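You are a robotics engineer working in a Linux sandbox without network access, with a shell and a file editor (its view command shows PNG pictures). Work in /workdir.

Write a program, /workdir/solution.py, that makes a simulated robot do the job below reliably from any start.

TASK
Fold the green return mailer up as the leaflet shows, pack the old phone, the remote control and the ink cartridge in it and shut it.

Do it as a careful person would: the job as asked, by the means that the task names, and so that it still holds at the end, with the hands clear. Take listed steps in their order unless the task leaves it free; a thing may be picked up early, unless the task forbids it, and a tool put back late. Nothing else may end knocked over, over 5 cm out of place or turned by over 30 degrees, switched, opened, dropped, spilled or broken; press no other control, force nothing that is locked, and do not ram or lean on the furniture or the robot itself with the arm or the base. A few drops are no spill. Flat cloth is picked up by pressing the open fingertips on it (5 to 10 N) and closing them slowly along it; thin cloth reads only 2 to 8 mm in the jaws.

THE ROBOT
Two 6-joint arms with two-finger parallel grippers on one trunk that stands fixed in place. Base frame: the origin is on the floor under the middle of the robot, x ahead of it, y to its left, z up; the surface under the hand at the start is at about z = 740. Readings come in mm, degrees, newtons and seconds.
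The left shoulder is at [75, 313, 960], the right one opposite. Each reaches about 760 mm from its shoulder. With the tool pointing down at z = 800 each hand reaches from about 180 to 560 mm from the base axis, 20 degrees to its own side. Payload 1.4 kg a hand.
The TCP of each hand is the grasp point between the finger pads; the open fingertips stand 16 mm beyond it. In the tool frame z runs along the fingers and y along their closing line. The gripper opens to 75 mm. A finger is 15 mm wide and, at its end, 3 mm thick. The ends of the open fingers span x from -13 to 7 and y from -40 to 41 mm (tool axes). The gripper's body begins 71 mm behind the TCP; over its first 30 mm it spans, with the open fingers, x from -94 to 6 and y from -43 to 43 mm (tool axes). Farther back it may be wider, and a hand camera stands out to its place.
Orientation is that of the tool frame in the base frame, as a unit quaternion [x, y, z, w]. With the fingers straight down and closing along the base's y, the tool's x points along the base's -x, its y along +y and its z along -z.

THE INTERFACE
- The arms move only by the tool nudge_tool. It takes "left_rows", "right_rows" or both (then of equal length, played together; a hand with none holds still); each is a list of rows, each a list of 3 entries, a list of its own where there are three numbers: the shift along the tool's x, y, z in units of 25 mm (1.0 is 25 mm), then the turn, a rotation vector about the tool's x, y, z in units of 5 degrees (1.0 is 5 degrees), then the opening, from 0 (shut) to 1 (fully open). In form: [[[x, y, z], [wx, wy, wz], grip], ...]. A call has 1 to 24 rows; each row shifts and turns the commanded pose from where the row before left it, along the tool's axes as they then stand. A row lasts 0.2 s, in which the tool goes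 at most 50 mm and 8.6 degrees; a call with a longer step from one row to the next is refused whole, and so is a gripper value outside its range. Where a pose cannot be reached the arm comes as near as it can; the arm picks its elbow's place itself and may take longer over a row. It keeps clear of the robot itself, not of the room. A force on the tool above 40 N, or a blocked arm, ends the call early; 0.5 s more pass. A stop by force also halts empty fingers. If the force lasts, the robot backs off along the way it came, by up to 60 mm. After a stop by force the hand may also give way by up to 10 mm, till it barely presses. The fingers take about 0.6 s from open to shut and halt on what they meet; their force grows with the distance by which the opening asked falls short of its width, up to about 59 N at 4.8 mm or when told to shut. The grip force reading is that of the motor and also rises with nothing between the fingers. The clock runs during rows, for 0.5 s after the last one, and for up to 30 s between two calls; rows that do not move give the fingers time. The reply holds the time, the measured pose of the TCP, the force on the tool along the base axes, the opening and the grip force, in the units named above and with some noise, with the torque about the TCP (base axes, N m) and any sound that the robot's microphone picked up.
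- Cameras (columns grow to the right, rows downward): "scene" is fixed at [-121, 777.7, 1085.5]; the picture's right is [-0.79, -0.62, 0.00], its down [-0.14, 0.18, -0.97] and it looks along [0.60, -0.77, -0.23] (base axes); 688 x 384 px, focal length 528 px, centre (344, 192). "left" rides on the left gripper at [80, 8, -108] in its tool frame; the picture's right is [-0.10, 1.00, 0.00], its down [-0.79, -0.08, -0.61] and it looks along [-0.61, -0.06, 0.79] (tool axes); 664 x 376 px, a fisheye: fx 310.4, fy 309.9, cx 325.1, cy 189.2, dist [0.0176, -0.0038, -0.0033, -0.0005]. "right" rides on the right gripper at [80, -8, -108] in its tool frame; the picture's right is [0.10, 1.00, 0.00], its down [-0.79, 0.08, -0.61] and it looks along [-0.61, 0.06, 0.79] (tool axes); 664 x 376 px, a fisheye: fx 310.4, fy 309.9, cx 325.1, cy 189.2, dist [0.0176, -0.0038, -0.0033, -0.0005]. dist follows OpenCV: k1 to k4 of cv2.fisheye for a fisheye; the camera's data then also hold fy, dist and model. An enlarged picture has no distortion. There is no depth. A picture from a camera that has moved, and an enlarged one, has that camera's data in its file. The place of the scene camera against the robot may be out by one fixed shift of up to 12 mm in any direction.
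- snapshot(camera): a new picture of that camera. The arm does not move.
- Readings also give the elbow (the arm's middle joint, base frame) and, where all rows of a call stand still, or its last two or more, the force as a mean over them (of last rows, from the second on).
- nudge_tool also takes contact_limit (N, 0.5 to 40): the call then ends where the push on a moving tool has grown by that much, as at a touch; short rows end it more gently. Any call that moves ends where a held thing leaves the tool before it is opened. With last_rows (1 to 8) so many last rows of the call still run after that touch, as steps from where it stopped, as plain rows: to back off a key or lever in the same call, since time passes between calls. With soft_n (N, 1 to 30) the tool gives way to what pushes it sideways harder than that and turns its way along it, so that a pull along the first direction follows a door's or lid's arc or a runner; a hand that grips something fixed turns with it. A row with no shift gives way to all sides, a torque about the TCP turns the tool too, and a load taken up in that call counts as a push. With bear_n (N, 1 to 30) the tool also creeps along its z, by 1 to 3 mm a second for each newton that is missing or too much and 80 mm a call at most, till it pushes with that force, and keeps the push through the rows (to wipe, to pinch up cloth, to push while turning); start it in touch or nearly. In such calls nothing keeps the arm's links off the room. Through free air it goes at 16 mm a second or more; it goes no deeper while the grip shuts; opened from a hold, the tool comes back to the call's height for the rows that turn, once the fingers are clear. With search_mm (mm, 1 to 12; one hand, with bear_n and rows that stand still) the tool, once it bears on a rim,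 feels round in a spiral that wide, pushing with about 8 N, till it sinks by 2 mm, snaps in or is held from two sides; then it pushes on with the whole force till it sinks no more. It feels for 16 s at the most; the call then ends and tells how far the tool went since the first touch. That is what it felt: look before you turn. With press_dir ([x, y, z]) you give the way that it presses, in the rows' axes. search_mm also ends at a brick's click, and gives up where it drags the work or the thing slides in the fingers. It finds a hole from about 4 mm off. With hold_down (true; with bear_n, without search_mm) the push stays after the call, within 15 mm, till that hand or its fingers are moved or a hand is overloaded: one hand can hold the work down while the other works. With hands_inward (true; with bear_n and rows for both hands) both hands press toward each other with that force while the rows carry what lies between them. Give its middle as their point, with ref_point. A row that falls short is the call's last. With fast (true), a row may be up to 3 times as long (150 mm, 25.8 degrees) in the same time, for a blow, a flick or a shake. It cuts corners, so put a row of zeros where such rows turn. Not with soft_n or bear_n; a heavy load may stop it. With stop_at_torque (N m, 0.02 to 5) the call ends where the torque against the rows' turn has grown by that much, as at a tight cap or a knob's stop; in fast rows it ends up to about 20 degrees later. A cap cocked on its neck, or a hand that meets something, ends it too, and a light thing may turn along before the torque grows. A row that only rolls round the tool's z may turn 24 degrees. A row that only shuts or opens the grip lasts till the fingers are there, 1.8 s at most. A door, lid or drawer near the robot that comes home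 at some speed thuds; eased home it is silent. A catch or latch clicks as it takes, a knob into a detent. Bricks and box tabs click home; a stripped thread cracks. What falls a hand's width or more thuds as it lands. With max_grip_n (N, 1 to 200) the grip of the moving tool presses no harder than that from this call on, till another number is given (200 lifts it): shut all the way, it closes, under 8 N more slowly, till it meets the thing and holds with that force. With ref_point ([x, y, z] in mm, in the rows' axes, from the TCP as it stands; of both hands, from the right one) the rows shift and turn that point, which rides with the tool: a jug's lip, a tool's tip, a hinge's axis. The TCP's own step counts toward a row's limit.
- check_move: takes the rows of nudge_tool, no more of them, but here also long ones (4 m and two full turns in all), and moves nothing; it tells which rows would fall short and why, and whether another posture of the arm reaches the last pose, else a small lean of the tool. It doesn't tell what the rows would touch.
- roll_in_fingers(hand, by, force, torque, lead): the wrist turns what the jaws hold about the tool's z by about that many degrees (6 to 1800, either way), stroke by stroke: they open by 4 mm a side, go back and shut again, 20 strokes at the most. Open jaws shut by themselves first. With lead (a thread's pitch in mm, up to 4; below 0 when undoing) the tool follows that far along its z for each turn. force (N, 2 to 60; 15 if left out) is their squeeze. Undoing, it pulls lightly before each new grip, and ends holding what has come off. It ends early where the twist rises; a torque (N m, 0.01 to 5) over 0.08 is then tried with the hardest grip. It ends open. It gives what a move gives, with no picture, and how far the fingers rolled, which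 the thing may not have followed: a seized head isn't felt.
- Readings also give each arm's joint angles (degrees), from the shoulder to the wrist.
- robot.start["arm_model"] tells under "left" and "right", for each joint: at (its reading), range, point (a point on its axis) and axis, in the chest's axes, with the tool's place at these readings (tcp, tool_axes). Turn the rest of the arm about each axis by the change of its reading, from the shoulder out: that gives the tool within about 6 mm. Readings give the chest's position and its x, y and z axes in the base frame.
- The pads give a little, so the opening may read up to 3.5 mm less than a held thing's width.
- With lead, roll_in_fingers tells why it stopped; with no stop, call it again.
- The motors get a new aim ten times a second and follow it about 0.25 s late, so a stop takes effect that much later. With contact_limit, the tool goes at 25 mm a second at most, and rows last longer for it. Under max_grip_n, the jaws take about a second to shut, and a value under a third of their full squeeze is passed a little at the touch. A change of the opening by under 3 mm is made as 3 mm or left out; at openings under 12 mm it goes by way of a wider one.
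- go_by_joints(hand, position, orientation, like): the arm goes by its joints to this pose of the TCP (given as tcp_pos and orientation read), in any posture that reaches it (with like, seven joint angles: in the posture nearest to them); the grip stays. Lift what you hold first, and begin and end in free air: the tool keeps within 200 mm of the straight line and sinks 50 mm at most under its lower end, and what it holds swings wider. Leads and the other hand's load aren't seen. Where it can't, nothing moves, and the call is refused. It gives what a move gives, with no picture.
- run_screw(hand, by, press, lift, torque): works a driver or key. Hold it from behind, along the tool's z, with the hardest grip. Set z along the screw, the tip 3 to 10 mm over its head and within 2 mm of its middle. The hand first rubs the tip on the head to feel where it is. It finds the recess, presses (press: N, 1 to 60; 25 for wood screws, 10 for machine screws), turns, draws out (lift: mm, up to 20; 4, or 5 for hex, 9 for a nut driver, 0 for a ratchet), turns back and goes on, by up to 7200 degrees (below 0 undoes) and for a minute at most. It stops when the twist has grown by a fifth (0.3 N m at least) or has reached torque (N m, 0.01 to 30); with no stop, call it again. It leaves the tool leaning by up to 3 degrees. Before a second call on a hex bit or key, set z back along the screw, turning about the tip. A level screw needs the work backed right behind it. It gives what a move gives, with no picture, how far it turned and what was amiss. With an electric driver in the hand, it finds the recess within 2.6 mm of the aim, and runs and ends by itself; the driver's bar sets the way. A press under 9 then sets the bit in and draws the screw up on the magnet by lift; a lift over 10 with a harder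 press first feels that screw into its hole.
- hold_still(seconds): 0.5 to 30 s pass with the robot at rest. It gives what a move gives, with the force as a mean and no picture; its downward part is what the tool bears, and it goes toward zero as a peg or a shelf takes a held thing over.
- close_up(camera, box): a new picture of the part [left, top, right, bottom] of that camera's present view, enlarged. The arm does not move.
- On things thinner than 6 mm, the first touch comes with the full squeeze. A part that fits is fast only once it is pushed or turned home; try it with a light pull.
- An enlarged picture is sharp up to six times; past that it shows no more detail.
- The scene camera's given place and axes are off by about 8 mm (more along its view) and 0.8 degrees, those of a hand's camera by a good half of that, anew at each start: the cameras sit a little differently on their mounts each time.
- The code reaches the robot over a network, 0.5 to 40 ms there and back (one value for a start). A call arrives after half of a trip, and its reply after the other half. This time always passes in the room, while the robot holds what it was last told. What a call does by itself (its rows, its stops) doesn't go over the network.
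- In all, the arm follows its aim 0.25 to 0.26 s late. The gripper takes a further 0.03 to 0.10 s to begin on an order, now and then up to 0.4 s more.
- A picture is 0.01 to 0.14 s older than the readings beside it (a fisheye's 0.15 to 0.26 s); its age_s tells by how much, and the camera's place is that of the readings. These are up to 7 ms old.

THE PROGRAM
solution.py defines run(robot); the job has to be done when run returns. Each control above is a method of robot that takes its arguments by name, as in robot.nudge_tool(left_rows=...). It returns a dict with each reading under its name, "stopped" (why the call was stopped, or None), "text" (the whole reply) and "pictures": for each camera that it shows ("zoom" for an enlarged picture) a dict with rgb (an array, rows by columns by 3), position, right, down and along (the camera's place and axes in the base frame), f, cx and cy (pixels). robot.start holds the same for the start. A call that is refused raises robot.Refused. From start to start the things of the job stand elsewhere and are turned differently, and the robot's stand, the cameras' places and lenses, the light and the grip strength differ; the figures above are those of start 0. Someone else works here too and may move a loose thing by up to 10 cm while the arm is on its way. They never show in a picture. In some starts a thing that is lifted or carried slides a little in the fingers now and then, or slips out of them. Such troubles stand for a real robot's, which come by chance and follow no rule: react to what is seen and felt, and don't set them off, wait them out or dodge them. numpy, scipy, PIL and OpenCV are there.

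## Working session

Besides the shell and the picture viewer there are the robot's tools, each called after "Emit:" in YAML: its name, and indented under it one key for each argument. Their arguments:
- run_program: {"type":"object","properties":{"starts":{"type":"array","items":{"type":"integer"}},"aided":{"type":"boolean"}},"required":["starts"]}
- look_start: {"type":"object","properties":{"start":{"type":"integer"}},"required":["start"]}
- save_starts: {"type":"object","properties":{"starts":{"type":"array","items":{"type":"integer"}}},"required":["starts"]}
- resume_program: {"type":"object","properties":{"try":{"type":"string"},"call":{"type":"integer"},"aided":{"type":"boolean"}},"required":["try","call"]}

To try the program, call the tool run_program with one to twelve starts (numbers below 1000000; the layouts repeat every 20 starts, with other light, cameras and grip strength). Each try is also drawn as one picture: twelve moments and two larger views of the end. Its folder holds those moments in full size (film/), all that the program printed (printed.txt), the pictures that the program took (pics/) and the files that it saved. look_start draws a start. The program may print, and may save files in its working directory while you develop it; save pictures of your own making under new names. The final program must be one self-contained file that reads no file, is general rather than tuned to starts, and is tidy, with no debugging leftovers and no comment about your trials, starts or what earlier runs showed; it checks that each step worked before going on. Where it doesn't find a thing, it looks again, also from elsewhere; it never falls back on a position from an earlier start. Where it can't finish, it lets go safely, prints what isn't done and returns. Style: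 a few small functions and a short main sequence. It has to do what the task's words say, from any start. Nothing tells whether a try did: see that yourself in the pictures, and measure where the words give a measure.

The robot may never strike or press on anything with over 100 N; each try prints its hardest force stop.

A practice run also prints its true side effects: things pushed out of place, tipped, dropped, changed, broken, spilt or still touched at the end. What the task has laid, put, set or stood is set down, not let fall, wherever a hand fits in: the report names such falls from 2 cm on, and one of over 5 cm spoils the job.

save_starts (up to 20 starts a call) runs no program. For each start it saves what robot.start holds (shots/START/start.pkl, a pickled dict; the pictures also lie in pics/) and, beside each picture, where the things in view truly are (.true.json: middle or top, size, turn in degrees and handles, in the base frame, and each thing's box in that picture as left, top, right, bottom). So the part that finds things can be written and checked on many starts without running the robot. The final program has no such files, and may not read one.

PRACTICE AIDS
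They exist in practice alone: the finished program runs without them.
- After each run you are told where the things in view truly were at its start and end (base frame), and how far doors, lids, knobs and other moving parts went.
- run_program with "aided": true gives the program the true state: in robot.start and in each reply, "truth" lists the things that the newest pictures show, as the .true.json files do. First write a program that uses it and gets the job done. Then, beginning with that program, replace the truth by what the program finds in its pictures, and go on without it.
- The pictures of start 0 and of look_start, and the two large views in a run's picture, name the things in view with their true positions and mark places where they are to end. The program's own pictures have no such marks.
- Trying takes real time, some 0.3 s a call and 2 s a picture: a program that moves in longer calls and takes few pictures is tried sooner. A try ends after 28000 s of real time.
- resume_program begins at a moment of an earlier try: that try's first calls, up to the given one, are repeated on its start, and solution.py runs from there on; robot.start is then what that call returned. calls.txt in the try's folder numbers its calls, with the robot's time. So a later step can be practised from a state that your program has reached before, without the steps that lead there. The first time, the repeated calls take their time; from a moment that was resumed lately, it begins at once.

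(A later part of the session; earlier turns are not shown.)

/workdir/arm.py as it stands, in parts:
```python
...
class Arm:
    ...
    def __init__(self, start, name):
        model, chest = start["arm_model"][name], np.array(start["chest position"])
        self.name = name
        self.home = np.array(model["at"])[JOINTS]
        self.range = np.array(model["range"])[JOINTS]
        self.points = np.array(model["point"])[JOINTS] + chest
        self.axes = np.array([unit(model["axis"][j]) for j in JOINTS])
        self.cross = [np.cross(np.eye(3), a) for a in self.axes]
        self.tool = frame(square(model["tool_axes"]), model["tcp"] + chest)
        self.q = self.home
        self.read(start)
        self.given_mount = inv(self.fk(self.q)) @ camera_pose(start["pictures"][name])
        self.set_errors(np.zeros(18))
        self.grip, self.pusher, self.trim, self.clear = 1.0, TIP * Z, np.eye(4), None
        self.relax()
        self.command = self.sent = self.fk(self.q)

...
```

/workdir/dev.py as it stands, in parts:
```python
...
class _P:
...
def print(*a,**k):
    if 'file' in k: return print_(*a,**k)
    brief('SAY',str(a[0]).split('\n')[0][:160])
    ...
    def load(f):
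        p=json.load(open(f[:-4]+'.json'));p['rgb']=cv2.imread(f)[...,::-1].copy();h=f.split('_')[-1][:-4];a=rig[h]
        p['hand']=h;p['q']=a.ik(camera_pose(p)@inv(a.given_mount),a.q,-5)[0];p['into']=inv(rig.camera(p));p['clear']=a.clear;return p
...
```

View /workdir/runs/123_start342/film.png

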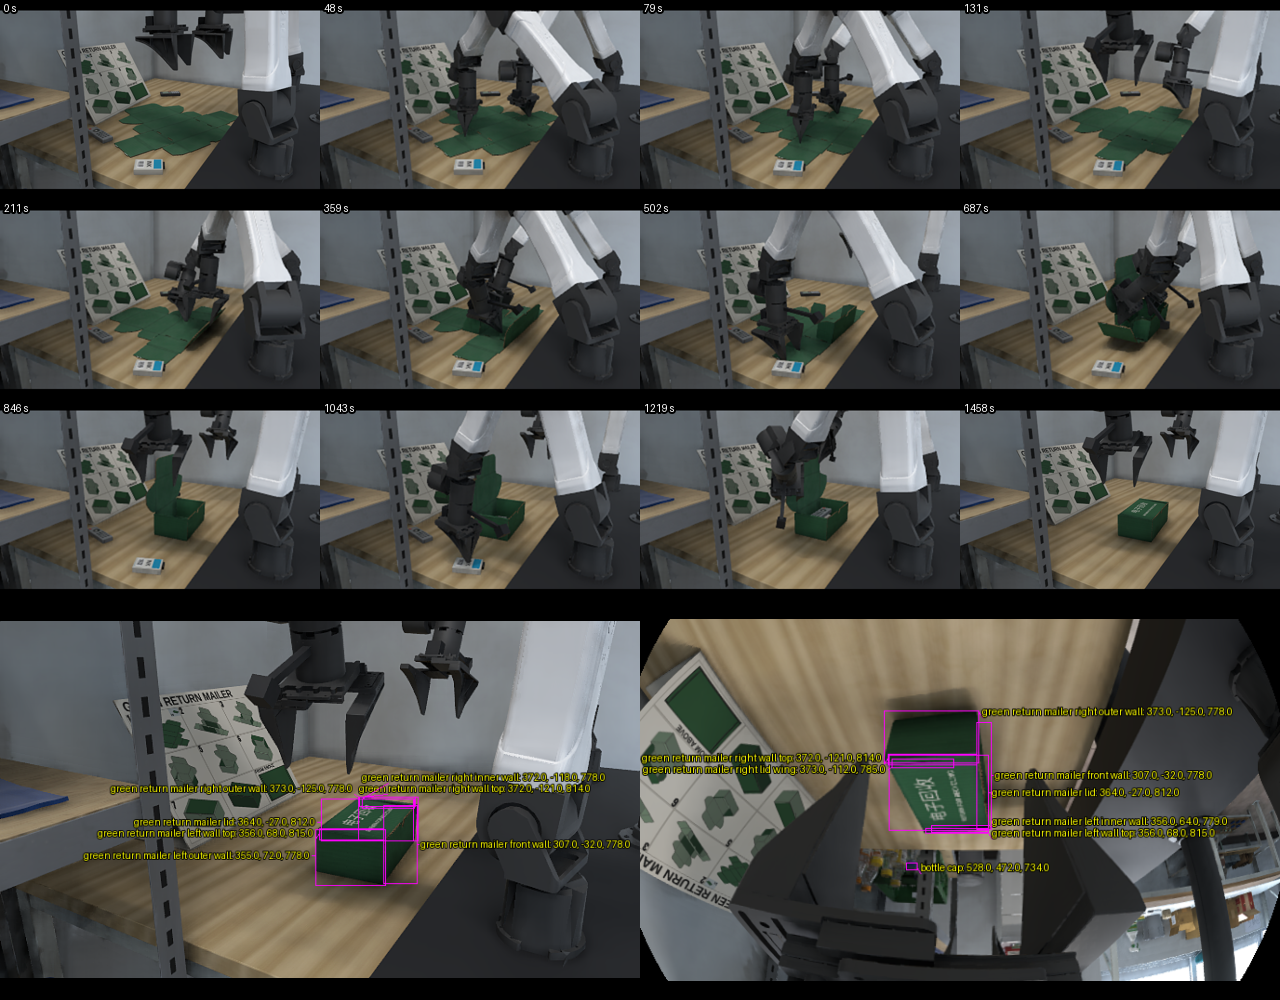

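```bash
cd /workdir && cat > ver.py <<'EOF'
import sys,glob,json,cv2,numpy as np,re
def num(f): return int(f.split('/')[-1].split('_')[0])
rows=[]
for d in sorted(glob.glob('runs/%s_start*'%sys.argv[1])):
    js=sorted([f for f in glob.glob(d+'/pics/*.json') if 'scene' not in f and 'true' not in f],key=num)
    look=[]
    for f in js:
        c=json.load(open(f))
        if num(f)>800 and -170<c['position'][1]<140 and c['position'][2]<1030 and c['position'][0]<345 and not any(abs(num(g)-num(f))==2 for g in js): look.append(f)
    ims=[cv2.resize(cv2.imread(f[:-5]+'.png')[20:290,170:480],(155,135),interpolation=cv2.INTER_AREA) for f in look[-3:]]
    ims=[np.clip(i*1.6,0,255).astype(np.uint8) for i in ims]
    while len(ims)<3: ims.append(np.zeros((135,155,3),np.uint8))
    e=cv2.imread(sorted(glob.glob(d+'/film/*.png'))[-1]);h,w=e.shape[:2]
    ims.append(cv2.resize(e[h//5:,w//6:w*5//6],(200,135),interpolation=cv2.INTER_AREA))
    r=np.hstack(ims);cv2.putText(r,d[-3:]+' n%d'%len(look),(3,12),0,0.45,(0,255,255),1);rows.append(r)
if len(rows)%2: rows.append(0*rows[0])
cv2.imwrite('m.png',np.hstack([np.vstack(rows[:len(rows)//2]),np.vstack(rows[len(rows)//2:])]))
EOF
python3 ver.py 123
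```

```text
(no output)
```

View /workdir/m.png

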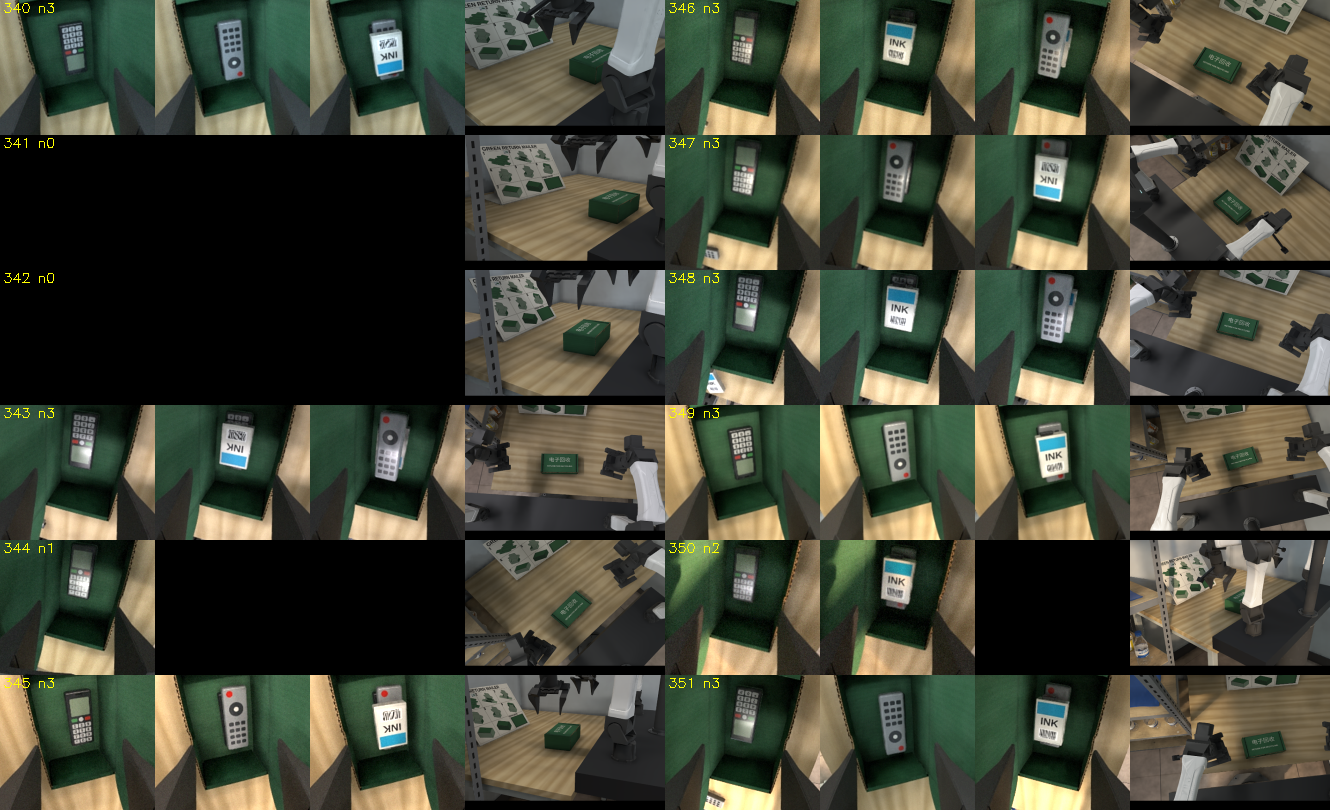

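```bash
cd /workdir && python3 - <<'EOF'
import glob,json
def num(f): return int(f.split('/')[-1].split('_')[0])
for s in (341,342,344,350):
    js=sorted(glob.glob('runs/123_start%d/pics/*.json'%s),key=num)
    print(s,[(f.split('/')[-1][:-5],[round(v) for v in json.load(open(f))['position']]) for f in js if num(f)>800 and abs(json.load(open(f))['position'][1])<215])
EOF
```

```text
341 [('1019_left', [349, 89, 1007]), ('1119_left', [349, 87, 1007]), ('1218_left', [349, 88, 1007])]
342 [('963_left', [215, 205, 1067]), ('971_left', [222, 194, 1015]), ('1045_left', [215, 206, 1066]), ('1135_right', [349, -129, 1002]), ('1147_left', [215, 206, 1066]), ('1232_right', [345, -130, 1002]), ('1245_left', [215, 205, 1067]), ('1334_right', [348, -130, 1003])]
344 [('942_left', [211, 183, 1073]), ('950_left', [214, 173, 1018]), ('1040_right', [333, -156, 1008]), ('1052_left', [211, 183, 1073]), ('1095_left', [374, 181, 931]), ('1120_left', [208, 180, 936]), ('1168_right', [304, -172, 1007]), ('1180_left', [211, 166, 1073]), ('1192_left', [503, 169, 881]), ('1220_left', [209, 181, 937]), ('1267_right', [305, -171, 1007])]
350 [('930_left', [209, 179, 1073]), ('938_left', [216, 169, 1017]), ('1024_right', [344, -151, 1012]), ('1036_left', [210, 180, 1072]), ('1044_left', [217, 170, 1016]), ('1056_left', [438, 161, 914]), ('1084_left', [209, 196, 936]), ('1131_right', [346, -151, 1016]), ('1144_left', [209, 180, 1073]), ('1152_left', [216, 169, 1017]), ('1187_left', [210, 193, 936]), ('1239_right', [344, -148, 1016])]
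```

```bash
cd /workdir && sed -i "s/-170<c\['position'\]\[1\]<140 and c\['position'\]\[2\]<1030 and c\['position'\]\[0\]<345/-200<c['position'][1]<150 and 985<c['position'][2]<1035 and 280<c['position'][0]<380/" ver.py && python3 ver.py 123 && python3 -c "
import cv2,numpy as np
m=cv2.imread('m.png');w=m.shape[1]//2
cv2.imwrite('m.png',np.hstack([np.vstack([m[135:270,:w],m[270:405,:w]]),np.vstack([m[540:675,:w],m[540:675,w:]])]))"
```

```text
(no output)
```

View /workdir/m.png

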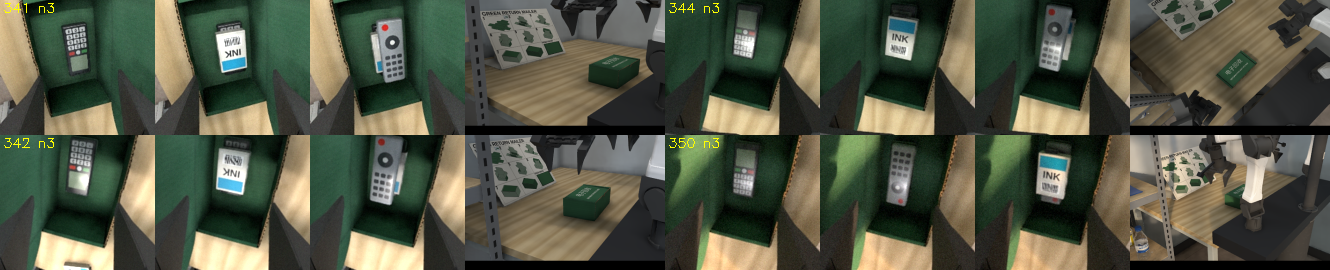

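Emit:
run_program:
  starts: [352,353,354,355,356,357,358,359]

```text
start 352: the program ran to its end; ended at 1531 s after 1639 calls; force stops 0; side effects: none; picture: runs/124_start352/film.png
truly, at the start (base frame, mm): green return mailer middle [249.0, 7.0, 741.0], turned -91.0 degrees; old phone middle [491.0, -282.0, 748.0], turned 36.0 degrees; green return mailer inside top [253.0, 7.0, 743.0], turned -91.0 degrees; remote control middle [571.0, 182.0, 748.0], turned -111.0 degrees; ink cartridge middle [495.0, 278.0, 748.0], turned 58.0 degrees; green return mailer left back ear middle [342.0, 126.0, 741.0], turned to 0.0 degrees (shut 90.0, open 0.0); green return mailer left inner wall middle [252.0, 221.0, 741.0], turned to 0.0 degrees (shut 90.0, open 0.0); green return mailer left wall top middle [252.0, 182.0, 741.0], turned to 0.0 degrees (shut 90.0, open 0.0); green return mailer right outer wall middle [246.0, -128.0, 741.0], turned to -0.0 degrees (shut 90.0, open 0.0); green return mailer left lid wing middle [434.0, 118.0, 741.0], turned to 0.0 degrees (shut 90.0, open 0.0); green return mailer left outer wall middle [251.0, 142.0, 741.0], turned to -0.0 degrees (shut 90.0, open 0.0); green return mailer right wall top middle [245.0, -167.0, 741.0], turned to 0.0 degrees (shut 90.0, open 0.0); green return mailer right back ear middle [338.0, -114.0, 741.0], turned to 0.0 degrees (shut 90.0, open 0.0); green return mailer right front ear middle [155.0, -111.0, 741.0], turned to -0.0 degrees (shut 90.0, open 0.0); green return mailer right inner wall middle [245.0, -207.0, 741.0], turned to 0.0 degrees (shut 90.0, open 0.0); green return mailer back wall middle [342.0, 6.0, 741.0], turned to -0.0 degrees (shut 90.0, open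 0.0)
truly, at the end (base frame, mm): green return mailer left wall top middle [357.0, 58.0, 814.0], turned to 92.9 degrees (shut 90.0, open 0.0); green return mailer right wall top middle [368.0, -132.0, 814.0], turned to 92.0 degrees (shut 90.0, open 0.0); green return mailer left outer wall middle [357.0, 61.0, 778.0], turned to 89.6 degrees (shut 90.0, open 0.0); green return mailer right outer wall middle [368.0, -135.0, 778.0], turned to 89.6 degrees (shut 90.0, open 0.0); green return mailer left lid wing middle [360.0, 48.0, 785.0], turned to 93.6 degrees (shut 90.0, open 0.0); green return mailer left inner wall middle [357.0, 54.0, 778.0], turned to 86.5 degrees (shut 90.0, open 0.0); green return mailer right lid wing middle [369.0, -124.0, 785.0], turned to 90.2 degrees (shut 90.0, open 0.0); green return mailer right inner wall middle [368.0, -128.0, 778.0], turned to 87.4 degrees (shut 90.0, open 0.0); green return mailer lid middle [363.0, -37.0, 812.0], turned to 91.4 degrees (shut 90.0, open 0.0); green return mailer front wall middle [306.0, -40.0, 778.0], turned to 89.3 degrees (shut 90.0, open 0.0); green return mailer back wall middle [418.0, -34.0, 778.0], turned to 91.0 degrees (shut 90.0, open 0.0); bottle cap middle [528.0, 472.0, 734.0], turned -94.0 degrees
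truly, parts that move: green return mailer left back ear turns from 90 (shut) to 0 (open) degrees: 0 at the start, 0 to 154.5 on the way, 89.5 at the end; green return mailer left inner wall turns from 90 (shut) to 0 (open) degrees: 0 at the start, 0 to 139.2 on the way, 86.5 at the end; green return mailer left wall top turns from 90 (shut) to 0 (open) degrees: 0 at the start, -0.9 to 94.8 on the way, 92.9 at the end; green return mailer right outer wall turns from 90 (shut) to 0 (open) degrees: -0 at the start, -0.2 to 90.4 on the way, 89.6 at the end; green return mailer left lid wing turns from 90 (shut) to 0 (open) degrees: 0 at the start, 0 to 156.9 on the way, 93.6 at the end; green return mailer left outer wall turns from 90 (shut) to 0 (open) degrees: -0 at the start, -0.2 to 90.4 on the way, 89.6 at the end; green return mailer right wall top turns from 90 (shut) to 0 (open) degrees: 0 at the start, -0.5 to 94.9 on the way, 92 at the end; green return mailer right back ear turns from 90 (shut) to 0 (open) degrees: 0 at the start, -0.1 to 152.9 on the way, 89.5 at the end
packing the remote control: the remote control is not under the finger
The mailer is folded, packed and shut.

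start 353: the program ran to its end; ended at 1406 s after 1500 calls; force stops 0; side effects: none; picture: runs/124_start353/film.png
truly, at the start (base frame, mm): green return mailer middle [357.0, -55.0, 741.0], turned -72.0 degrees; old phone middle [597.0, -285.0, 748.0], turned -162.0 degrees; green return mailer inside top [361.0, -54.0, 743.0], turned -72.0 degrees; remote control middle [613.0, 179.0, 748.0], turned 102.0 degrees; ink cartridge middle [744.0, 264.0, 748.0], turned 149.0 degrees; green return mailer left inner wall middle [290.0, 148.0, 741.0], turned to 0.0 degrees (shut 90.0, open 0.0); green return mailer left wall top middle [302.0, 111.0, 741.0], turned to 0.0 degrees (shut 90.0, open 0.0); green return mailer right front ear middle [308.0, -198.0, 741.0], turned to -0.0 degrees (shut 90.0, open 0.0); green return mailer right outer wall middle [400.0, -183.0, 741.0], turned to -0.0 degrees (shut 90.0, open 0.0); green return mailer left back ear middle [406.0, 88.0, 741.0], turned to 0.0 degrees (shut 90.0, open 0.0); green return mailer right wall top middle [412.0, -221.0, 741.0], turned to 0.0 degrees (shut 90.0, open 0.0); green return mailer left outer wall middle [315.0, 73.0, 741.0], turned to -0.0 degrees (shut 90.0, open 0.0); green return mailer right inner wall middle [425.0, -259.0, 741.0], turned to 0.0 degrees (shut 90.0, open 0.0); green return mailer front wall middle [269.0, -85.0, 741.0], turned to -0.0 degrees (shut 90.0, open 0.0); green return mailer left lid wing middle [496.0, 111.0, 741.0], turned to 0.0 degrees (shut 90.0, open 0.0); green return mailer right back ear middle [482.0, -140.0, 741.0], turned to 0.0 degrees (shut 90.0, open 0.0)
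truly, at the end (base frame, mm): green return mailer left wall top middle [351.0, 64.0, 814.0], turned to 92.4 degrees (shut 90.0, open 0.0); green return mailer right wall top middle [359.0, -127.0, 814.0], turned to 91.6 degrees (shut 90.0, open 0.0); green return mailer left outer wall middle [351.0, 67.0, 778.0], turned to 89.6 degrees (shut 90.0, open 0.0); green return mailer right outer wall middle [360.0, -130.0, 778.0], turned to 89.6 degrees (shut 90.0, open 0.0); green return mailer right lid wing middle [361.0, -118.0, 785.0], turned to 91.0 degrees (shut 90.0, open 0.0); green return mailer left inner wall middle [351.0, 60.0, 778.0], turned to 87.1 degrees (shut 90.0, open 0.0); green return mailer right inner wall middle [359.0, -123.0, 778.0], turned to 87.9 degrees (shut 90.0, open 0.0); green return mailer lid middle [355.0, -31.0, 812.0], turned to 91.4 degrees (shut 90.0, open 0.0); green return mailer front wall middle [298.0, -34.0, 778.0], turned to 89.3 degrees (shut 90.0, open 0.0)
truly, parts that move: green return mailer left inner wall turns from 90 (shut) to 0 (open) degrees: 0 at the start, 0 to 140.4 on the way, 87.1 at the end; green return mailer left wall top turns from 90 (shut) to 0 (open) degrees: 0 at the start, -0.5 to 94.5 on the way, 92.4 at the end; green return mailer right front ear turns from 90 (shut) to 0 (open) degrees: -0 at the start, -6.9 to 150.1 on the way, 89.5 at the end; green return mailer right outer wall turns from 90 (shut) to 0 (open) degrees: -0 at the start, -0.1 to 90.4 on the way, 89.6 at the end; green return mailer left back ear turns from 90 (shut) to 0 (open) degrees: 0 at the start, 0 to 153.7 on the way, 89.5 at the end; green return mailer right wall top turns from 90 (shut) to 0 (open) degrees: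 0 at the start, -0.5 to 94.8 on the way, 91.6 at the end; green return mailer left outer wall turns from 90 (shut) to 0 (open) degrees: -0 at the start, -0.1 to 90.4 on the way, 89.6 at the end; green return mailer right inner wall turns from 90 (shut) to 0 (open) degrees: 0 at the start, -0.1 to 135.3 on the way, 87.9 at the end
The mailer is folded, packed and shut.

start 354: the program ran to its end; ended at 1394 s after 1486 calls; force stops 0; side effects: none; picture: runs/124_start354/film.png
truly, at the start (base frame, mm): green return mailer middle [347.0, -88.0, 741.0], turned -109.0 degrees; old phone middle [657.0, -249.0, 748.0], turned -16.0 degrees; green return mailer inside top [351.0, -89.0, 743.0], turned -109.0 degrees; remote control middle [639.0, 39.0, 748.0], turned 158.0 degrees; ink cartridge middle [544.0, 209.0, 748.0], turned 110.0 degrees; green return mailer left front ear middle [301.0, 56.0, 741.0], turned to -0.0 degrees (shut 90.0, open 0.0); green return mailer left wall top middle [406.0, 77.0, 741.0], turned to 0.0 degrees (shut 90.0, open 0.0); green return mailer left outer wall middle [392.0, 40.0, 741.0], turned to -0.0 degrees (shut 90.0, open 0.0); green return mailer left inner wall middle [419.0, 114.0, 741.0], turned to 0.0 degrees (shut 90.0, open 0.0); green return mailer right outer wall middle [302.0, -215.0, 741.0], turned to -0.0 degrees (shut 90.0, open 0.0); green return mailer right front ear middle [221.0, -170.0, 741.0], turned to -0.0 degrees (shut 90.0, open 0.0); green return mailer right wall top middle [289.0, -253.0, 741.0], turned to 0.0 degrees (shut 90.0, open 0.0); green return mailer right inner wall middle [276.0, -290.0, 741.0], turned to 0.0 degrees (shut 90.0, open 0.0); green return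 mailer front wall middle [260.0, -57.0, 741.0], turned to -0.0 degrees (shut 90.0, open 0.0); green return mailer right back ear middle [394.0, -232.0, 741.0], turned to 0.0 degrees (shut 90.0, open 0.0); green return mailer left back ear middle [474.0, -5.0, 741.0], turned to 0.0 degrees (shut 90.0, open 0.0)
truly, at the end (base frame, mm): green return mailer left wall top middle [352.0, 30.0, 814.0], turned to 92.2 degrees (shut 90.0, open 0.0); green return mailer right wall top middle [362.0, -160.0, 814.0], turned to 91.2 degrees (shut 90.0, open 0.0); green return mailer left outer wall middle [352.0, 34.0, 778.0], turned to 89.6 degrees (shut 90.0, open 0.0); green return mailer right outer wall middle [362.0, -163.0, 778.0], turned to 89.6 degrees (shut 90.0, open 0.0); green return mailer left lid wing middle [354.0, 22.0, 785.0], turned to 90.9 degrees (shut 90.0, open 0.0); green return mailer right lid wing middle [363.0, -150.0, 785.0], turned to 92.4 degrees (shut 90.0, open 0.0); green return mailer left inner wall middle [352.0, 27.0, 778.0], turned to 87.3 degrees (shut 90.0, open 0.0); green return mailer right inner wall middle [361.0, -156.0, 778.0], turned to 88.2 degrees (shut 90.0, open 0.0); green return mailer lid middle [357.0, -65.0, 812.0], turned to 91.4 degrees (shut 90.0, open 0.0); green return mailer front wall middle [300.0, -68.0, 778.0], turned to 89.3 degrees (shut 90.0, open 0.0); bottle cap middle [578.0, 422.0, 734.0], turned -94.0 degrees
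truly, parts that move: green return mailer left front ear turns from 90 (shut) to 0 (open) degrees: -0 at the start, -8 to 151.2 on the way, 89.5 at the end; green return mailer left wall top turns from 90 (shut) to 0 (open) degrees: 0 at the start, -0.6 to 94.5 on the way, 92.2 at the end; green return mailer left outer wall turns from 90 (shut) to 0 (open) degrees: -0 at the start, -0.1 to 90.4 on the way, 89.6 at the end; green return mailer left inner wall turns from 90 (shut) to 0 (open) degrees: 0 at the start, 0 to 140.1 on the way, 87.3 at the end; green return mailer right outer wall turns from 90 (shut) to 0 (open) degrees: -0 at the start, -0.1 to 90.4 on the way, 89.6 at the end; green return mailer right front ear turns from 90 (shut) to 0 (open) degrees: -0 at the start, -8 to 150.2 on the way, 89.5 at the end; green return mailer right wall top turns from 90 (shut) to 0 (open) degrees: 0 at the start, -0.5 to 94.5 on the way, 91.2 at the end; green return mailer right inner wall turns from 90 (shut) to 0 (open) degrees: 0 at the start, 0 to 136.1 on the way, 88.2 at the end
The mailer is folded, packed and shut.

start 355: the program ran to its end; ended at 1513 s after 1593 calls; force stops 0; side effects: none; picture: runs/124_start355/film.png
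truly, at the start (base frame, mm): green return mailer middle [414.0, -30.0, 741.0], turned -116.0 degrees; old phone middle [620.0, -393.0, 748.0], turned -48.0 degrees; green return mailer inside top [418.0, -32.0, 743.0], turned -116.0 degrees; remote control middle [630.0, 152.0, 748.0], turned 88.0 degrees; ink cartridge middle [626.0, 258.0, 748.0], turned 100.0 degrees; green return mailer right outer wall middle [355.0, -151.0, 741.0], turned to -0.0 degrees (shut 90.0, open 0.0); green return mailer right front ear middle [279.0, -97.0, 741.0], turned to -0.0 degrees (shut 90.0, open 0.0); green return mailer right wall top middle [337.0, -187.0, 741.0], turned to 0.0 degrees (shut 90.0, open 0.0); green return mailer right inner wall middle [319.0, -222.0, 741.0], turned to 0.0 degrees (shut 90.0, open 0.0); green return mailer right back ear middle [443.0, -179.0, 741.0], turned to 0.0 degrees (shut 90.0, open 0.0); green return mailer front wall middle [331.0, 11.0, 741.0], turned to -0.0 degrees (shut 90.0, open 0.0); green return mailer back wall middle [498.0, -72.0, 741.0], turned to -0.0 degrees (shut 90.0, open 0.0); green return mailer right lid wing middle [529.0, -214.0, 741.0], turned to 0.0 degrees (shut 90.0, open 0.0); green return mailer left front ear middle [386.0, 118.0, 741.0], turned to -0.0 degrees (shut 90.0, open 0.0); green return mailer lid middle [580.0, -112.0, 741.0], turned to -0.0 degrees (shut 90.0, open 0.0); green return mailer left outer wall middle [474.0, 91.0, 741.0], turned to -0.0 degrees (shut 90.0, open 0.0)
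truly, at the end (base frame, mm): green return mailer left wall top middle [359.0, 65.0, 814.0], turned to 92.5 degrees (shut 90.0, open 0.0); green return mailer right wall top middle [376.0, -124.0, 815.0], turned to 90.0 degrees (shut 90.0, open 0.0); green return mailer left outer wall middle [359.0, 69.0, 778.0], turned to 89.6 degrees (shut 90.0, open 0.0); green return mailer left lid wing middle [362.0, 56.0, 785.0], turned to 92.8 degrees (shut 90.0, open 0.0); green return mailer left inner wall middle [360.0, 61.0, 778.0], turned to 87.0 degrees (shut 90.0, open 0.0); green return mailer right outer wall middle [376.0, -128.0, 778.0], turned to 89.6 degrees (shut 90.0, open 0.0); green return mailer right inner wall middle [376.0, -121.0, 779.0], turned to 89.4 degrees (shut 90.0, open 0.0); green return mailer lid middle [368.0, -30.0, 812.0], turned to 91.4 degrees (shut 90.0, open 0.0); green return mailer front wall middle [311.0, -35.0, 778.0], turned to 89.3 degrees (shut 90.0, open 0.0)
truly, parts that move: green return mailer right outer wall turns from 90 (shut) to 0 (open) degrees: -0 at the start, -0.2 to 90.4 on the way, 89.6 at the end; green return mailer right front ear turns from 90 (shut) to 0 (open) degrees: -0 at the start, -5.3 to 151.1 on the way, 89.5 at the end; green return mailer right wall top turns from 90 (shut) to 0 (open) degrees: 0 at the start, -0.4 to 93.5 on the way, 90 at the end; green return mailer right inner wall turns from 90 (shut) to 0 (open) degrees: 0 at the start, -0.1 to 135 on the way, 89.4 at the end; green return mailer right back ear turns from 90 (shut) to 0 (open) degrees: 0 at the start, -0.1 to 154.4 on the way, 89.5 at the end; green return mailer front wall turns from 90 (shut) to 0 (open) degrees: -0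 at the start, -0 to 137.6 on the way, 89.3 at the end; green return mailer back wall turns from 90 (shut) to 0 (open) degrees: -0 at the start, -0.5 to 91.1 on the way, 91 at the end; green return mailer right lid wing turns from 90 (shut) to 0 (open) degrees: 0 at the start, 0 to 154.4 on the way, 92.1 at the end
folding the front wall: the flap did not come up
folding the front wall: the flap did not come up
packing the ink cartridge: the ink cartridge is not under the finger
The mailer is folded, packed and shut.

start 356: the program ran to its end; ended at 1416 s after 1462 calls; force stops 0; side effects: none; picture: runs/124_start356/film.png
truly, at the start (base frame, mm): green return mailer middle [374.0, -157.0, 741.0], turned -74.0 degrees; old phone middle [514.0, -398.0, 748.0], turned 128.0 degrees; green return mailer inside top [378.0, -155.0, 743.0], turned -74.0 degrees; remote control middle [582.0, 76.0, 748.0], turned 66.0 degrees; ink cartridge middle [478.0, 102.0, 748.0], turned -3.0 degrees; green return mailer right front ear middle [318.0, -297.0, 741.0], turned to -0.0 degrees (shut 90.0, open 0.0); green return mailer right outer wall middle [411.0, -287.0, 741.0], turned to -0.0 degrees (shut 90.0, open 0.0); green return mailer front wall middle [285.0, -181.0, 741.0], turned to -0.0 degrees (shut 90.0, open 0.0); green return mailer right wall top middle [421.0, -325.0, 741.0], turned to 0.0 degrees (shut 90.0, open 0.0); green return mailer right inner wall middle [432.0, -363.0, 741.0], turned to 0.0 degrees (shut 90.0, open 0.0); green return mailer right back ear middle [495.0, -248.0, 741.0], turned to 0.0 degrees (shut 90.0, open 0.0); green return mailer back wall middle [464.0, -132.0, 741.0], turned to -0.0 degrees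 (shut 90.0, open 0.0); green return mailer left front ear middle [254.0, -65.0, 741.0], turned to -0.0 degrees (shut 90.0, open 0.0); bottle cap middle [578.0, 372.0, 734.0], turned -94.0 degrees; green return mailer left outer wall middle [338.0, -27.0, 741.0], turned to -0.0 degrees (shut 90.0, open 0.0); bottle cap middle [578.0, 497.0, 734.0], turned -4.0 degrees
truly, at the end (base frame, mm): green return mailer left wall top middle [360.0, 4.0, 814.0], turned to 92.5 degrees (shut 90.0, open 0.0); green return mailer right wall top middle [365.0, -186.0, 814.0], turned to 91.6 degrees (shut 90.0, open 0.0); green return mailer left outer wall middle [360.0, 8.0, 778.0], turned to 89.6 degrees (shut 90.0, open 0.0); green return mailer left lid wing middle [362.0, -5.0, 785.0], turned to 93.6 degrees (shut 90.0, open 0.0); green return mailer left inner wall middle [360.0, 1.0, 778.0], turned to 86.9 degrees (shut 90.0, open 0.0); green return mailer right outer wall middle [365.0, -189.0, 778.0], turned to 89.6 degrees (shut 90.0, open 0.0); green return mailer right inner wall middle [365.0, -182.0, 778.0], turned to 87.9 degrees (shut 90.0, open 0.0); green return mailer lid middle [363.0, -91.0, 812.0], turned to 91.4 degrees (shut 90.0, open 0.0); green return mailer front wall middle [306.0, -92.0, 778.0], turned to 89.3 degrees (shut 90.0, open 0.0); bottle cap middle [578.0, 372.0, 734.0], turned -94.0 degrees
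truly, parts that move: green return mailer right front ear turns from 90 (shut) to 0 (open) degrees: -0 at the start, -5.7 to 150.1 on the way, 89.5 at the end; green return mailer right outer wall turns from 90 (shut) to 0 (open) degrees: -0 at the start, -0.1 to 90.4 on the way, 89.6 at the end; green return mailer front wall turns from 90 (shut) to 0 (open) degrees: -0 at the start, -0 to 137.9 on the way, 89.3 at the end; green return mailer right wall top turns from 90 (shut) to 0 (open) degrees: 0 at the start, -0.5 to 94.6 on the way, 91.6 at the end; green return mailer right inner wall turns from 90 (shut) to 0 (open) degrees: 0 at the start, -0.1 to 135.2 on the way, 87.9 at the end; green return mailer right back ear turns from 90 (shut) to 0 (open) degrees: 0 at the start, -0.1 to 154 on the way, 89.5 at the end; green return mailer back wall turns from 90 (shut) to 0 (open) degrees: -0 at the start, -0.1 to 91.1 on the way, 91 at the end; green return mailer left front ear turns from 90 (shut) to 0 (open) degrees: -0 at the start, -5.7 to 150.6 on the way, 89.5 at the end
folding the right back ear: the flap did not come up
The mailer is folded, packed and shut.

start 357: the program ran to its end; ended at 1377 s after 1443 calls; force stops 0; side effects: none; picture: runs/124_start357/film.png
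truly, at the start (base frame, mm): green return mailer middle [305.0, 78.0, 741.0], turned -102.0 degrees; old phone middle [526.0, -250.0, 748.0], turned 83.0 degrees; green return mailer inside top [309.0, 77.0, 743.0], turned -102.0 degrees; remote control middle [490.0, 285.0, 748.0], turned 169.0 degrees; ink cartridge middle [583.0, 250.0, 748.0], turned 71.0 degrees; green return mailer left wall top middle [343.0, 249.0, 741.0], turned to 0.0 degrees (shut 90.0, open 0.0); green return mailer left outer wall middle [334.0, 210.0, 741.0], turned to -0.0 degrees (shut 90.0, open 0.0); green return mailer left inner wall middle [351.0, 287.0, 741.0], turned to 0.0 degrees (shut 90.0, open 0.0); green return mailer right outer wall middle [276.0, -54.0, 741.0], turned to -0.0 degrees (shut 90.0, open 0.0); green return mailer right wall top middle [267.0, -92.0, 741.0], turned to 0.0 degrees (shut 90.0, open 0.0); green return mailer right front ear middle [190.0, -19.0, 741.0], turned to -0.0 degrees (shut 90.0, open 0.0); green return mailer left front ear middle [242.0, 215.0, 741.0], turned to -0.0 degrees (shut 90.0, open 0.0); green return mailer left back ear middle [421.0, 176.0, 741.0], turned to 0.0 degrees (shut 90.0, open 0.0); green return mailer right back ear middle [369.0, -59.0, 741.0], turned to 0.0 degrees (shut 90.0, open 0.0); green return mailer right inner wall middle [259.0, -131.0, 741.0], turned to 0.0 degrees (shut 90.0, open 0.0); green return mailer front wall middle [215.0, 98.0, 741.0], turned to -0.0 degrees (shut 90.0, open 0.0)
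truly, at the end (base frame, mm): green return mailer middle [353.0, -39.0, 741.0], turned -86.0 degrees; green return mailer left wall top middle [346.0, 56.0, 814.0], turned to 91.4 degrees (shut 90.0, open 0.0); green return mailer right wall top middle [360.0, -134.0, 814.0], turned to 92.7 degrees (shut 90.0, open 0.0); green return mailer left outer wall middle [346.0, 60.0, 778.0], turned to 89.6 degrees (shut 90.0, open 0.0); green return mailer right outer wall middle [360.0, -137.0, 778.0], turned to 89.6 degrees (shut 90.0, open 0.0); green return mailer left lid wing middle [348.0, 48.0, 785.0], turned to 91.2 degrees (shut 90.0, open 0.0); green return mailer left inner wall middle [346.0, 52.0, 778.0], turned to 88.0 degrees (shut 90.0, open 0.0); green return mailer right lid wing middle [361.0, -124.0, 785.0], turned to 91.9 degrees (shut 90.0, open 0.0); green return mailer right inner wall middle [360.0, -130.0, 778.0], turned to 86.7 degrees (shut 90.0, open 0.0); green return mailer lid middle [353.0, -39.0, 812.0], turned to 91.4 degrees (shut 90.0, open 0.0); green return mailer front wall middle [296.0, -43.0, 778.0], turned to 89.3 degrees (shut 90.0, open 0.0); green return mailer back wall middle [409.0, -35.0, 778.0], turned to 91.0 degrees (shut 90.0, open 0.0)
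truly, parts that move: green return mailer left wall top turns from 90 (shut) to 0 (open) degrees: 0 at the start, -0.4 to 94.8 on the way, 91.4 at the end; green return mailer left outer wall turns from 90 (shut) to 0 (open) degrees: -0 at the start, -0.1 to 90.4 on the way, 89.6 at the end; green return mailer left inner wall turns from 90 (shut) to 0 (open) degrees: 0 at the start, 0 to 135.1 on the way, 88 at the end; green return mailer right outer wall turns from 90 (shut) to 0 (open) degrees: -0 at the start, -0.2 to 90.4 on the way, 89.6 at the end; green return mailer right wall top turns from 90 (shut) to 0 (open) degrees: 0 at the start, -0.5 to 94.6 on the way, 92.7 at the end; green return mailer right front ear turns from 90 (shut) to 0 (open) degrees: -0 at the start, -6.6 to 150.4 on the way, 89.5 at the end; green return mailer left front ear turns from 90 (shut) to 0 (open) degrees: -0 at the start, -6.6 to 150.7 on the way, 89.5 at the end; green return mailer left back ear turns from 90 (shut) to 0 (open) degrees: 0 at the start, 0 to 153.8 on the way, 89.5 at the end
The mailer is folded, packed and shut.

start 358: the program ran to its end; ended at 1409 s after 1440 calls; force stops 0; side effects: none; picture: runs/124_start358/film.png
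truly, at the start (base frame, mm): green return mailer middle [267.0, 46.0, 741.0], turned -107.0 degrees; old phone middle [564.0, -188.0, 748.0], turned 130.0 degrees; green return mailer inside top [271.0, 45.0, 743.0], turned -107.0 degrees; remote control middle [485.0, 232.0, 748.0], turned 145.0 degrees; ink cartridge middle [597.0, 147.0, 748.0], turned -93.0 degrees; green return mailer left outer wall middle [305.0, 176.0, 741.0], turned to -0.0 degrees (shut 90.0, open 0.0); green return mailer left back ear middle [389.0, 135.0, 741.0], turned to 0.0 degrees (shut 90.0, open 0.0); green return mailer left wall top middle [317.0, 214.0, 741.0], turned to 0.0 degrees (shut 90.0, open 0.0); green return mailer left inner wall middle [328.0, 251.0, 741.0], turned to 0.0 degrees (shut 90.0, open 0.0); green return mailer left lid wing middle [476.0, 103.0, 741.0], turned to 0.0 degrees (shut 90.0, open 0.0); green return mailer left front ear middle [213.0, 188.0, 741.0], turned to -0.0 degrees (shut 90.0, open 0.0); green return mailer back wall middle [356.0, 20.0, 741.0], turned to -0.0 degrees (shut 90.0, open 0.0); green return mailer right outer wall middle [228.0, -83.0, 741.0], turned to -0.0 degrees (shut 90.0, open 0.0); green return mailer right wall top middle [217.0, -121.0, 741.0], turned to 0.0 degrees (shut 90.0, open 0.0); green return mailer right back ear middle [320.0, -95.0, 741.0], turned to 0.0 degrees (shut 90.0, open 0.0); green return mailer right inner wall middle [206.0, -159.0, 741.0], turned to 0.0 degrees (shut 90.0, open 0.0)
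truly, at the end (base frame, mm): green return mailer left wall top middle [355.0, 60.0, 814.0], turned to 92.6 degrees (shut 90.0, open 0.0); green return mailer right wall top middle [371.0, -130.0, 814.0], turned to 92.0 degrees (shut 90.0, open 0.0); green return mailer left outer wall middle [355.0, 63.0, 778.0], turned to 89.6 degrees (shut 90.0, open 0.0); green return mailer right outer wall middle [371.0, -133.0, 778.0], turned to 89.6 degrees (shut 90.0, open 0.0); green return mailer left lid wing middle [358.0, 51.0, 785.0], turned to 93.2 degrees (shut 90.0, open 0.0); green return mailer left inner wall middle [355.0, 56.0, 778.0], turned to 86.8 degrees (shut 90.0, open 0.0); green return mailer right lid wing middle [372.0, -120.0, 785.0], turned to 91.8 degrees (shut 90.0, open 0.0); green return mailer right inner wall middle [370.0, -126.0, 778.0], turned to 87.5 degrees (shut 90.0, open 0.0); green return mailer lid middle [363.0, -35.0, 812.0], turned to 91.4 degrees (shut 90.0, open 0.0); green return mailer front wall middle [306.0, -39.0, 778.0], turned to 89.3 degrees (shut 90.0, open 0.0); bottle cap middle [528.0, 522.0, 734.0], turned -94.0 degrees
truly, parts that move: green return mailer left outer wall turns from 90 (shut) to 0 (open) degrees: -0 at the start, -0.1 to 90.4 on the way, 89.6 at the end; green return mailer left back ear turns from 90 (shut) to 0 (open) degrees: 0 at the start, 0 to 153.7 on the way, 89.5 at the end; green return mailer left wall top turns from 90 (shut) to 0 (open) degrees: 0 at the start, -0.5 to 94.6 on the way, 92.6 at the end; green return mailer left inner wall turns from 90 (shut) to 0 (open) degrees: 0 at the start, 0 to 138.7 on the way, 86.8 at the end; green return mailer left lid wing turns from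 90 (shut) to 0 (open) degrees: 0 at the start, 0 to 156.4 on the way, 93.2 at the end; green return mailer left front ear turns from 90 (shut) to 0 (open) degrees: -0 at the start, -6.3 to 150.2 on the way, 89.5 at the end; green return mailer back wall turns from 90 (shut) to 0 (open) degrees: -0 at the start, -0.1 to 91.1 on the way, 91 at the end; green return mailer right outer wall turns from 90 (shut) to 0 (open) degrees: -0 at the start, -0.1 to 90.4 on the way, 89.6 at the end
The mailer is folded, packed and shut.

start 359: the program ran to its end; ended at 1399 s after 1481 calls; force stops 0; side effects: none; picture: runs/124_start359/film.png
truly, at the start (base frame, mm): green return mailer middle [309.0, 106.0, 741.0], turned -114.0 degrees; old phone middle [610.0, -220.0, 748.0], turned 175.0 degrees; green return mailer inside top [312.0, 105.0, 743.0], turned -114.0 degrees; remote control middle [559.0, 303.0, 748.0], turned -148.0 degrees; ink cartridge middle [720.0, 293.0, 748.0], turned 167.0 degrees; green return mailer right wall top middle [237.0, -53.0, 741.0], turned to 0.0 degrees (shut 90.0, open 0.0); green return mailer right outer wall middle [253.0, -17.0, 741.0], turned to -0.0 degrees (shut 90.0, open 0.0); green return mailer right inner wall middle [221.0, -89.0, 741.0], turned to 0.0 degrees (shut 90.0, open 0.0); green return mailer right back ear middle [343.0, -41.0, 741.0], turned to 0.0 degrees (shut 90.0, open 0.0); green return mailer left outer wall middle [364.0, 230.0, 741.0], turned to -0.0 degrees (shut 90.0, open 0.0); green return mailer right front ear middle [176.0, 34.0, 741.0], turned to -0.0 degrees (shut 90.0, open 0.0); green return mailer left front ear middle [274.0, 254.0, 741.0], turned to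 -0.0 degrees (shut 90.0, open 0.0); green return mailer left wall top middle [380.0, 266.0, 741.0], turned to 0.0 degrees (shut 90.0, open 0.0); green return mailer left inner wall middle [396.0, 302.0, 741.0], turned to 0.0 degrees (shut 90.0, open 0.0); green return mailer right lid wing middle [430.0, -73.0, 741.0], turned to 0.0 degrees (shut 90.0, open 0.0); green return mailer left back ear middle [441.0, 179.0, 741.0], turned to 0.0 degrees (shut 90.0, open 0.0)
truly, at the end (base frame, mm): green return mailer left wall top middle [351.0, 61.0, 814.0], turned to 91.4 degrees (shut 90.0, open 0.0); green return mailer right wall top middle [363.0, -129.0, 814.0], turned to 92.7 degrees (shut 90.0, open 0.0); green return mailer left outer wall middle [351.0, 64.0, 778.0], turned to 89.6 degrees (shut 90.0, open 0.0); green return mailer left inner wall middle [351.0, 57.0, 778.0], turned to 88.0 degrees (shut 90.0, open 0.0); green return mailer right outer wall middle [363.0, -133.0, 778.0], turned to 89.6 degrees (shut 90.0, open 0.0); green return mailer right lid wing middle [364.0, -120.0, 785.0], turned to 91.1 degrees (shut 90.0, open 0.0); green return mailer right inner wall middle [363.0, -125.0, 778.0], turned to 86.8 degrees (shut 90.0, open 0.0); green return mailer lid middle [357.0, -34.0, 812.0], turned to 91.4 degrees (shut 90.0, open 0.0); green return mailer front wall middle [300.0, -38.0, 778.0], turned to 89.3 degrees (shut 90.0, open 0.0)
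truly, parts that move: green return mailer right wall top turns from 90 (shut) to 0 (open) degrees: 0 at the start, -0.6 to 94.4 on the way, 92.7 at the end; green return mailer right outer wall turns from 90 (shut) to 0 (open) degrees: -0 at the start, -0.1 to 90.4 on the way, 89.6 at the end; green return mailer right inner wall turns from 90 (shut) to 0 (open) degrees: 0 at the start, -0.1 to 139.4 on the way, 86.8 at the end; green return mailer right back ear turns from 90 (shut) to 0 (open) degrees: 0 at the start, -0.1 to 156 on the way, 89.5 at the end; green return mailer left outer wall turns from 90 (shut) to 0 (open) degrees: -0 at the start, -0.1 to 90.4 on the way, 89.6 at the end; green return mailer right front ear turns from 90 (shut) to 0 (open) degrees: -0 at the start, -7.5 to 150.4 on the way, 89.5 at the end; green return mailer left front ear turns from 90 (shut) to 0 (open) degrees: -0 at the start, -7.5 to 150.4 on the way, 89.5 at the end; green return mailer left wall top turns from 90 (shut) to 0 (open) degrees: 0 at the start, -0.5 to 94.9 on the way, 91.4 at the end
The mailer is folded, packed and shut.
```

```bash
cd /workdir && python3 ver.py 124 && cmp solution.py runs/124_start359/solution.py && cmp solution.py runs/123_start340/solution.py && echo same && sed -n 1,16p solution.py && tail -20 solution.py && grep -n "#" solution.py | grep -v -- "-----" | cut -c1-150; grep -n "print(" solution.py
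```

```text
same
"""Fold the return mailer, pack the phone, the remote control and the ink cartridge in it, and shut it.

Lengths are in mm and angles in degrees; poses are 4 x 4 matrices. The mailer's frame (u, v, z) lies under the
middle of its base, with u toward the lid and v to the left. The arms are calibrated on pictures of the flat blank.
After each step a model of the panels is fitted to the hands' pictures, and the step is repeated if it did not work.
"""

import collections
import contextlib
import itertools
import re

import cv2
import numpy as np
from scipy.spatial.transform import Rotation

    check(all(rig.angle[part] > 60 for part in flaps), "a flap of the lid is not inside")


# ------------------------------------------------------------------ the job

STAGES = {"laying out the blank": lay_out, "creasing its flaps": crease_flaps, "building the tray": build_tray,
          "packing the three things": pack, "shutting the mailer": close}


def run(robot):
    """Do the stages in turn; where one cannot be done, let go and tell what is left."""
    rig, to_do = Rig(robot), list(STAGES)
    try:
        while to_do:
            STAGES[to_do[0]](rig)
            to_do.pop(0)
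        print("The mailer is folded, packed and shut.")
    except Exception as trouble:
        print("Stopped at: %s. Not done: %s." % (trouble, ", ".join(to_do)))
        back_off(rig, *HANDS)
114:FRICTION = np.array([0.37, 0.3, 0.83, 0.6, 0.65, 0.6])  # degrees that an unloaded joint trails its aim
116:STIFFNESS = np.array([80, 80, 80, 10, 10, 10]) * 1000 * np.radians(1) ** 2  # N mm for a degree of lag and of turn
962:PRISE_LEANS = (2.8, 3.5, 2.2, 3.2, 1.8)  # degrees; the hand's true lean is uncertain, so each new go takes another
1323:LOOKS = {  # each top as rectangles: from and to along it, from and to across it, colour
806:            print("%s: %s" % (what, trouble))
884:def footprint(box, margin):
894:    wood = np.where(seen & ~footprint(rig.box, 8), top[..., 1], 1)
902:        room = footprint(box, 8)
1577:            print("packing the %s: %s" % (thing, trouble))
1790:        print("The mailer is folded, packed and shut.")
1792:        print("Stopped at: %s. Not done: %s." % (trouble, ", ".join(to_do)))
```

View /workdir/m.png

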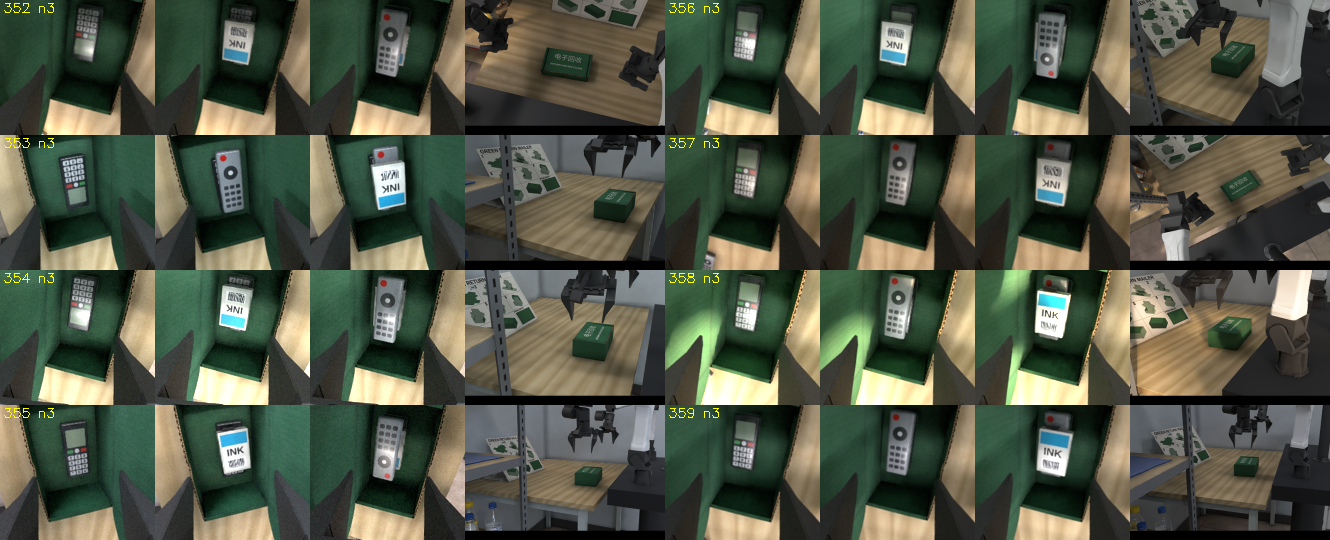

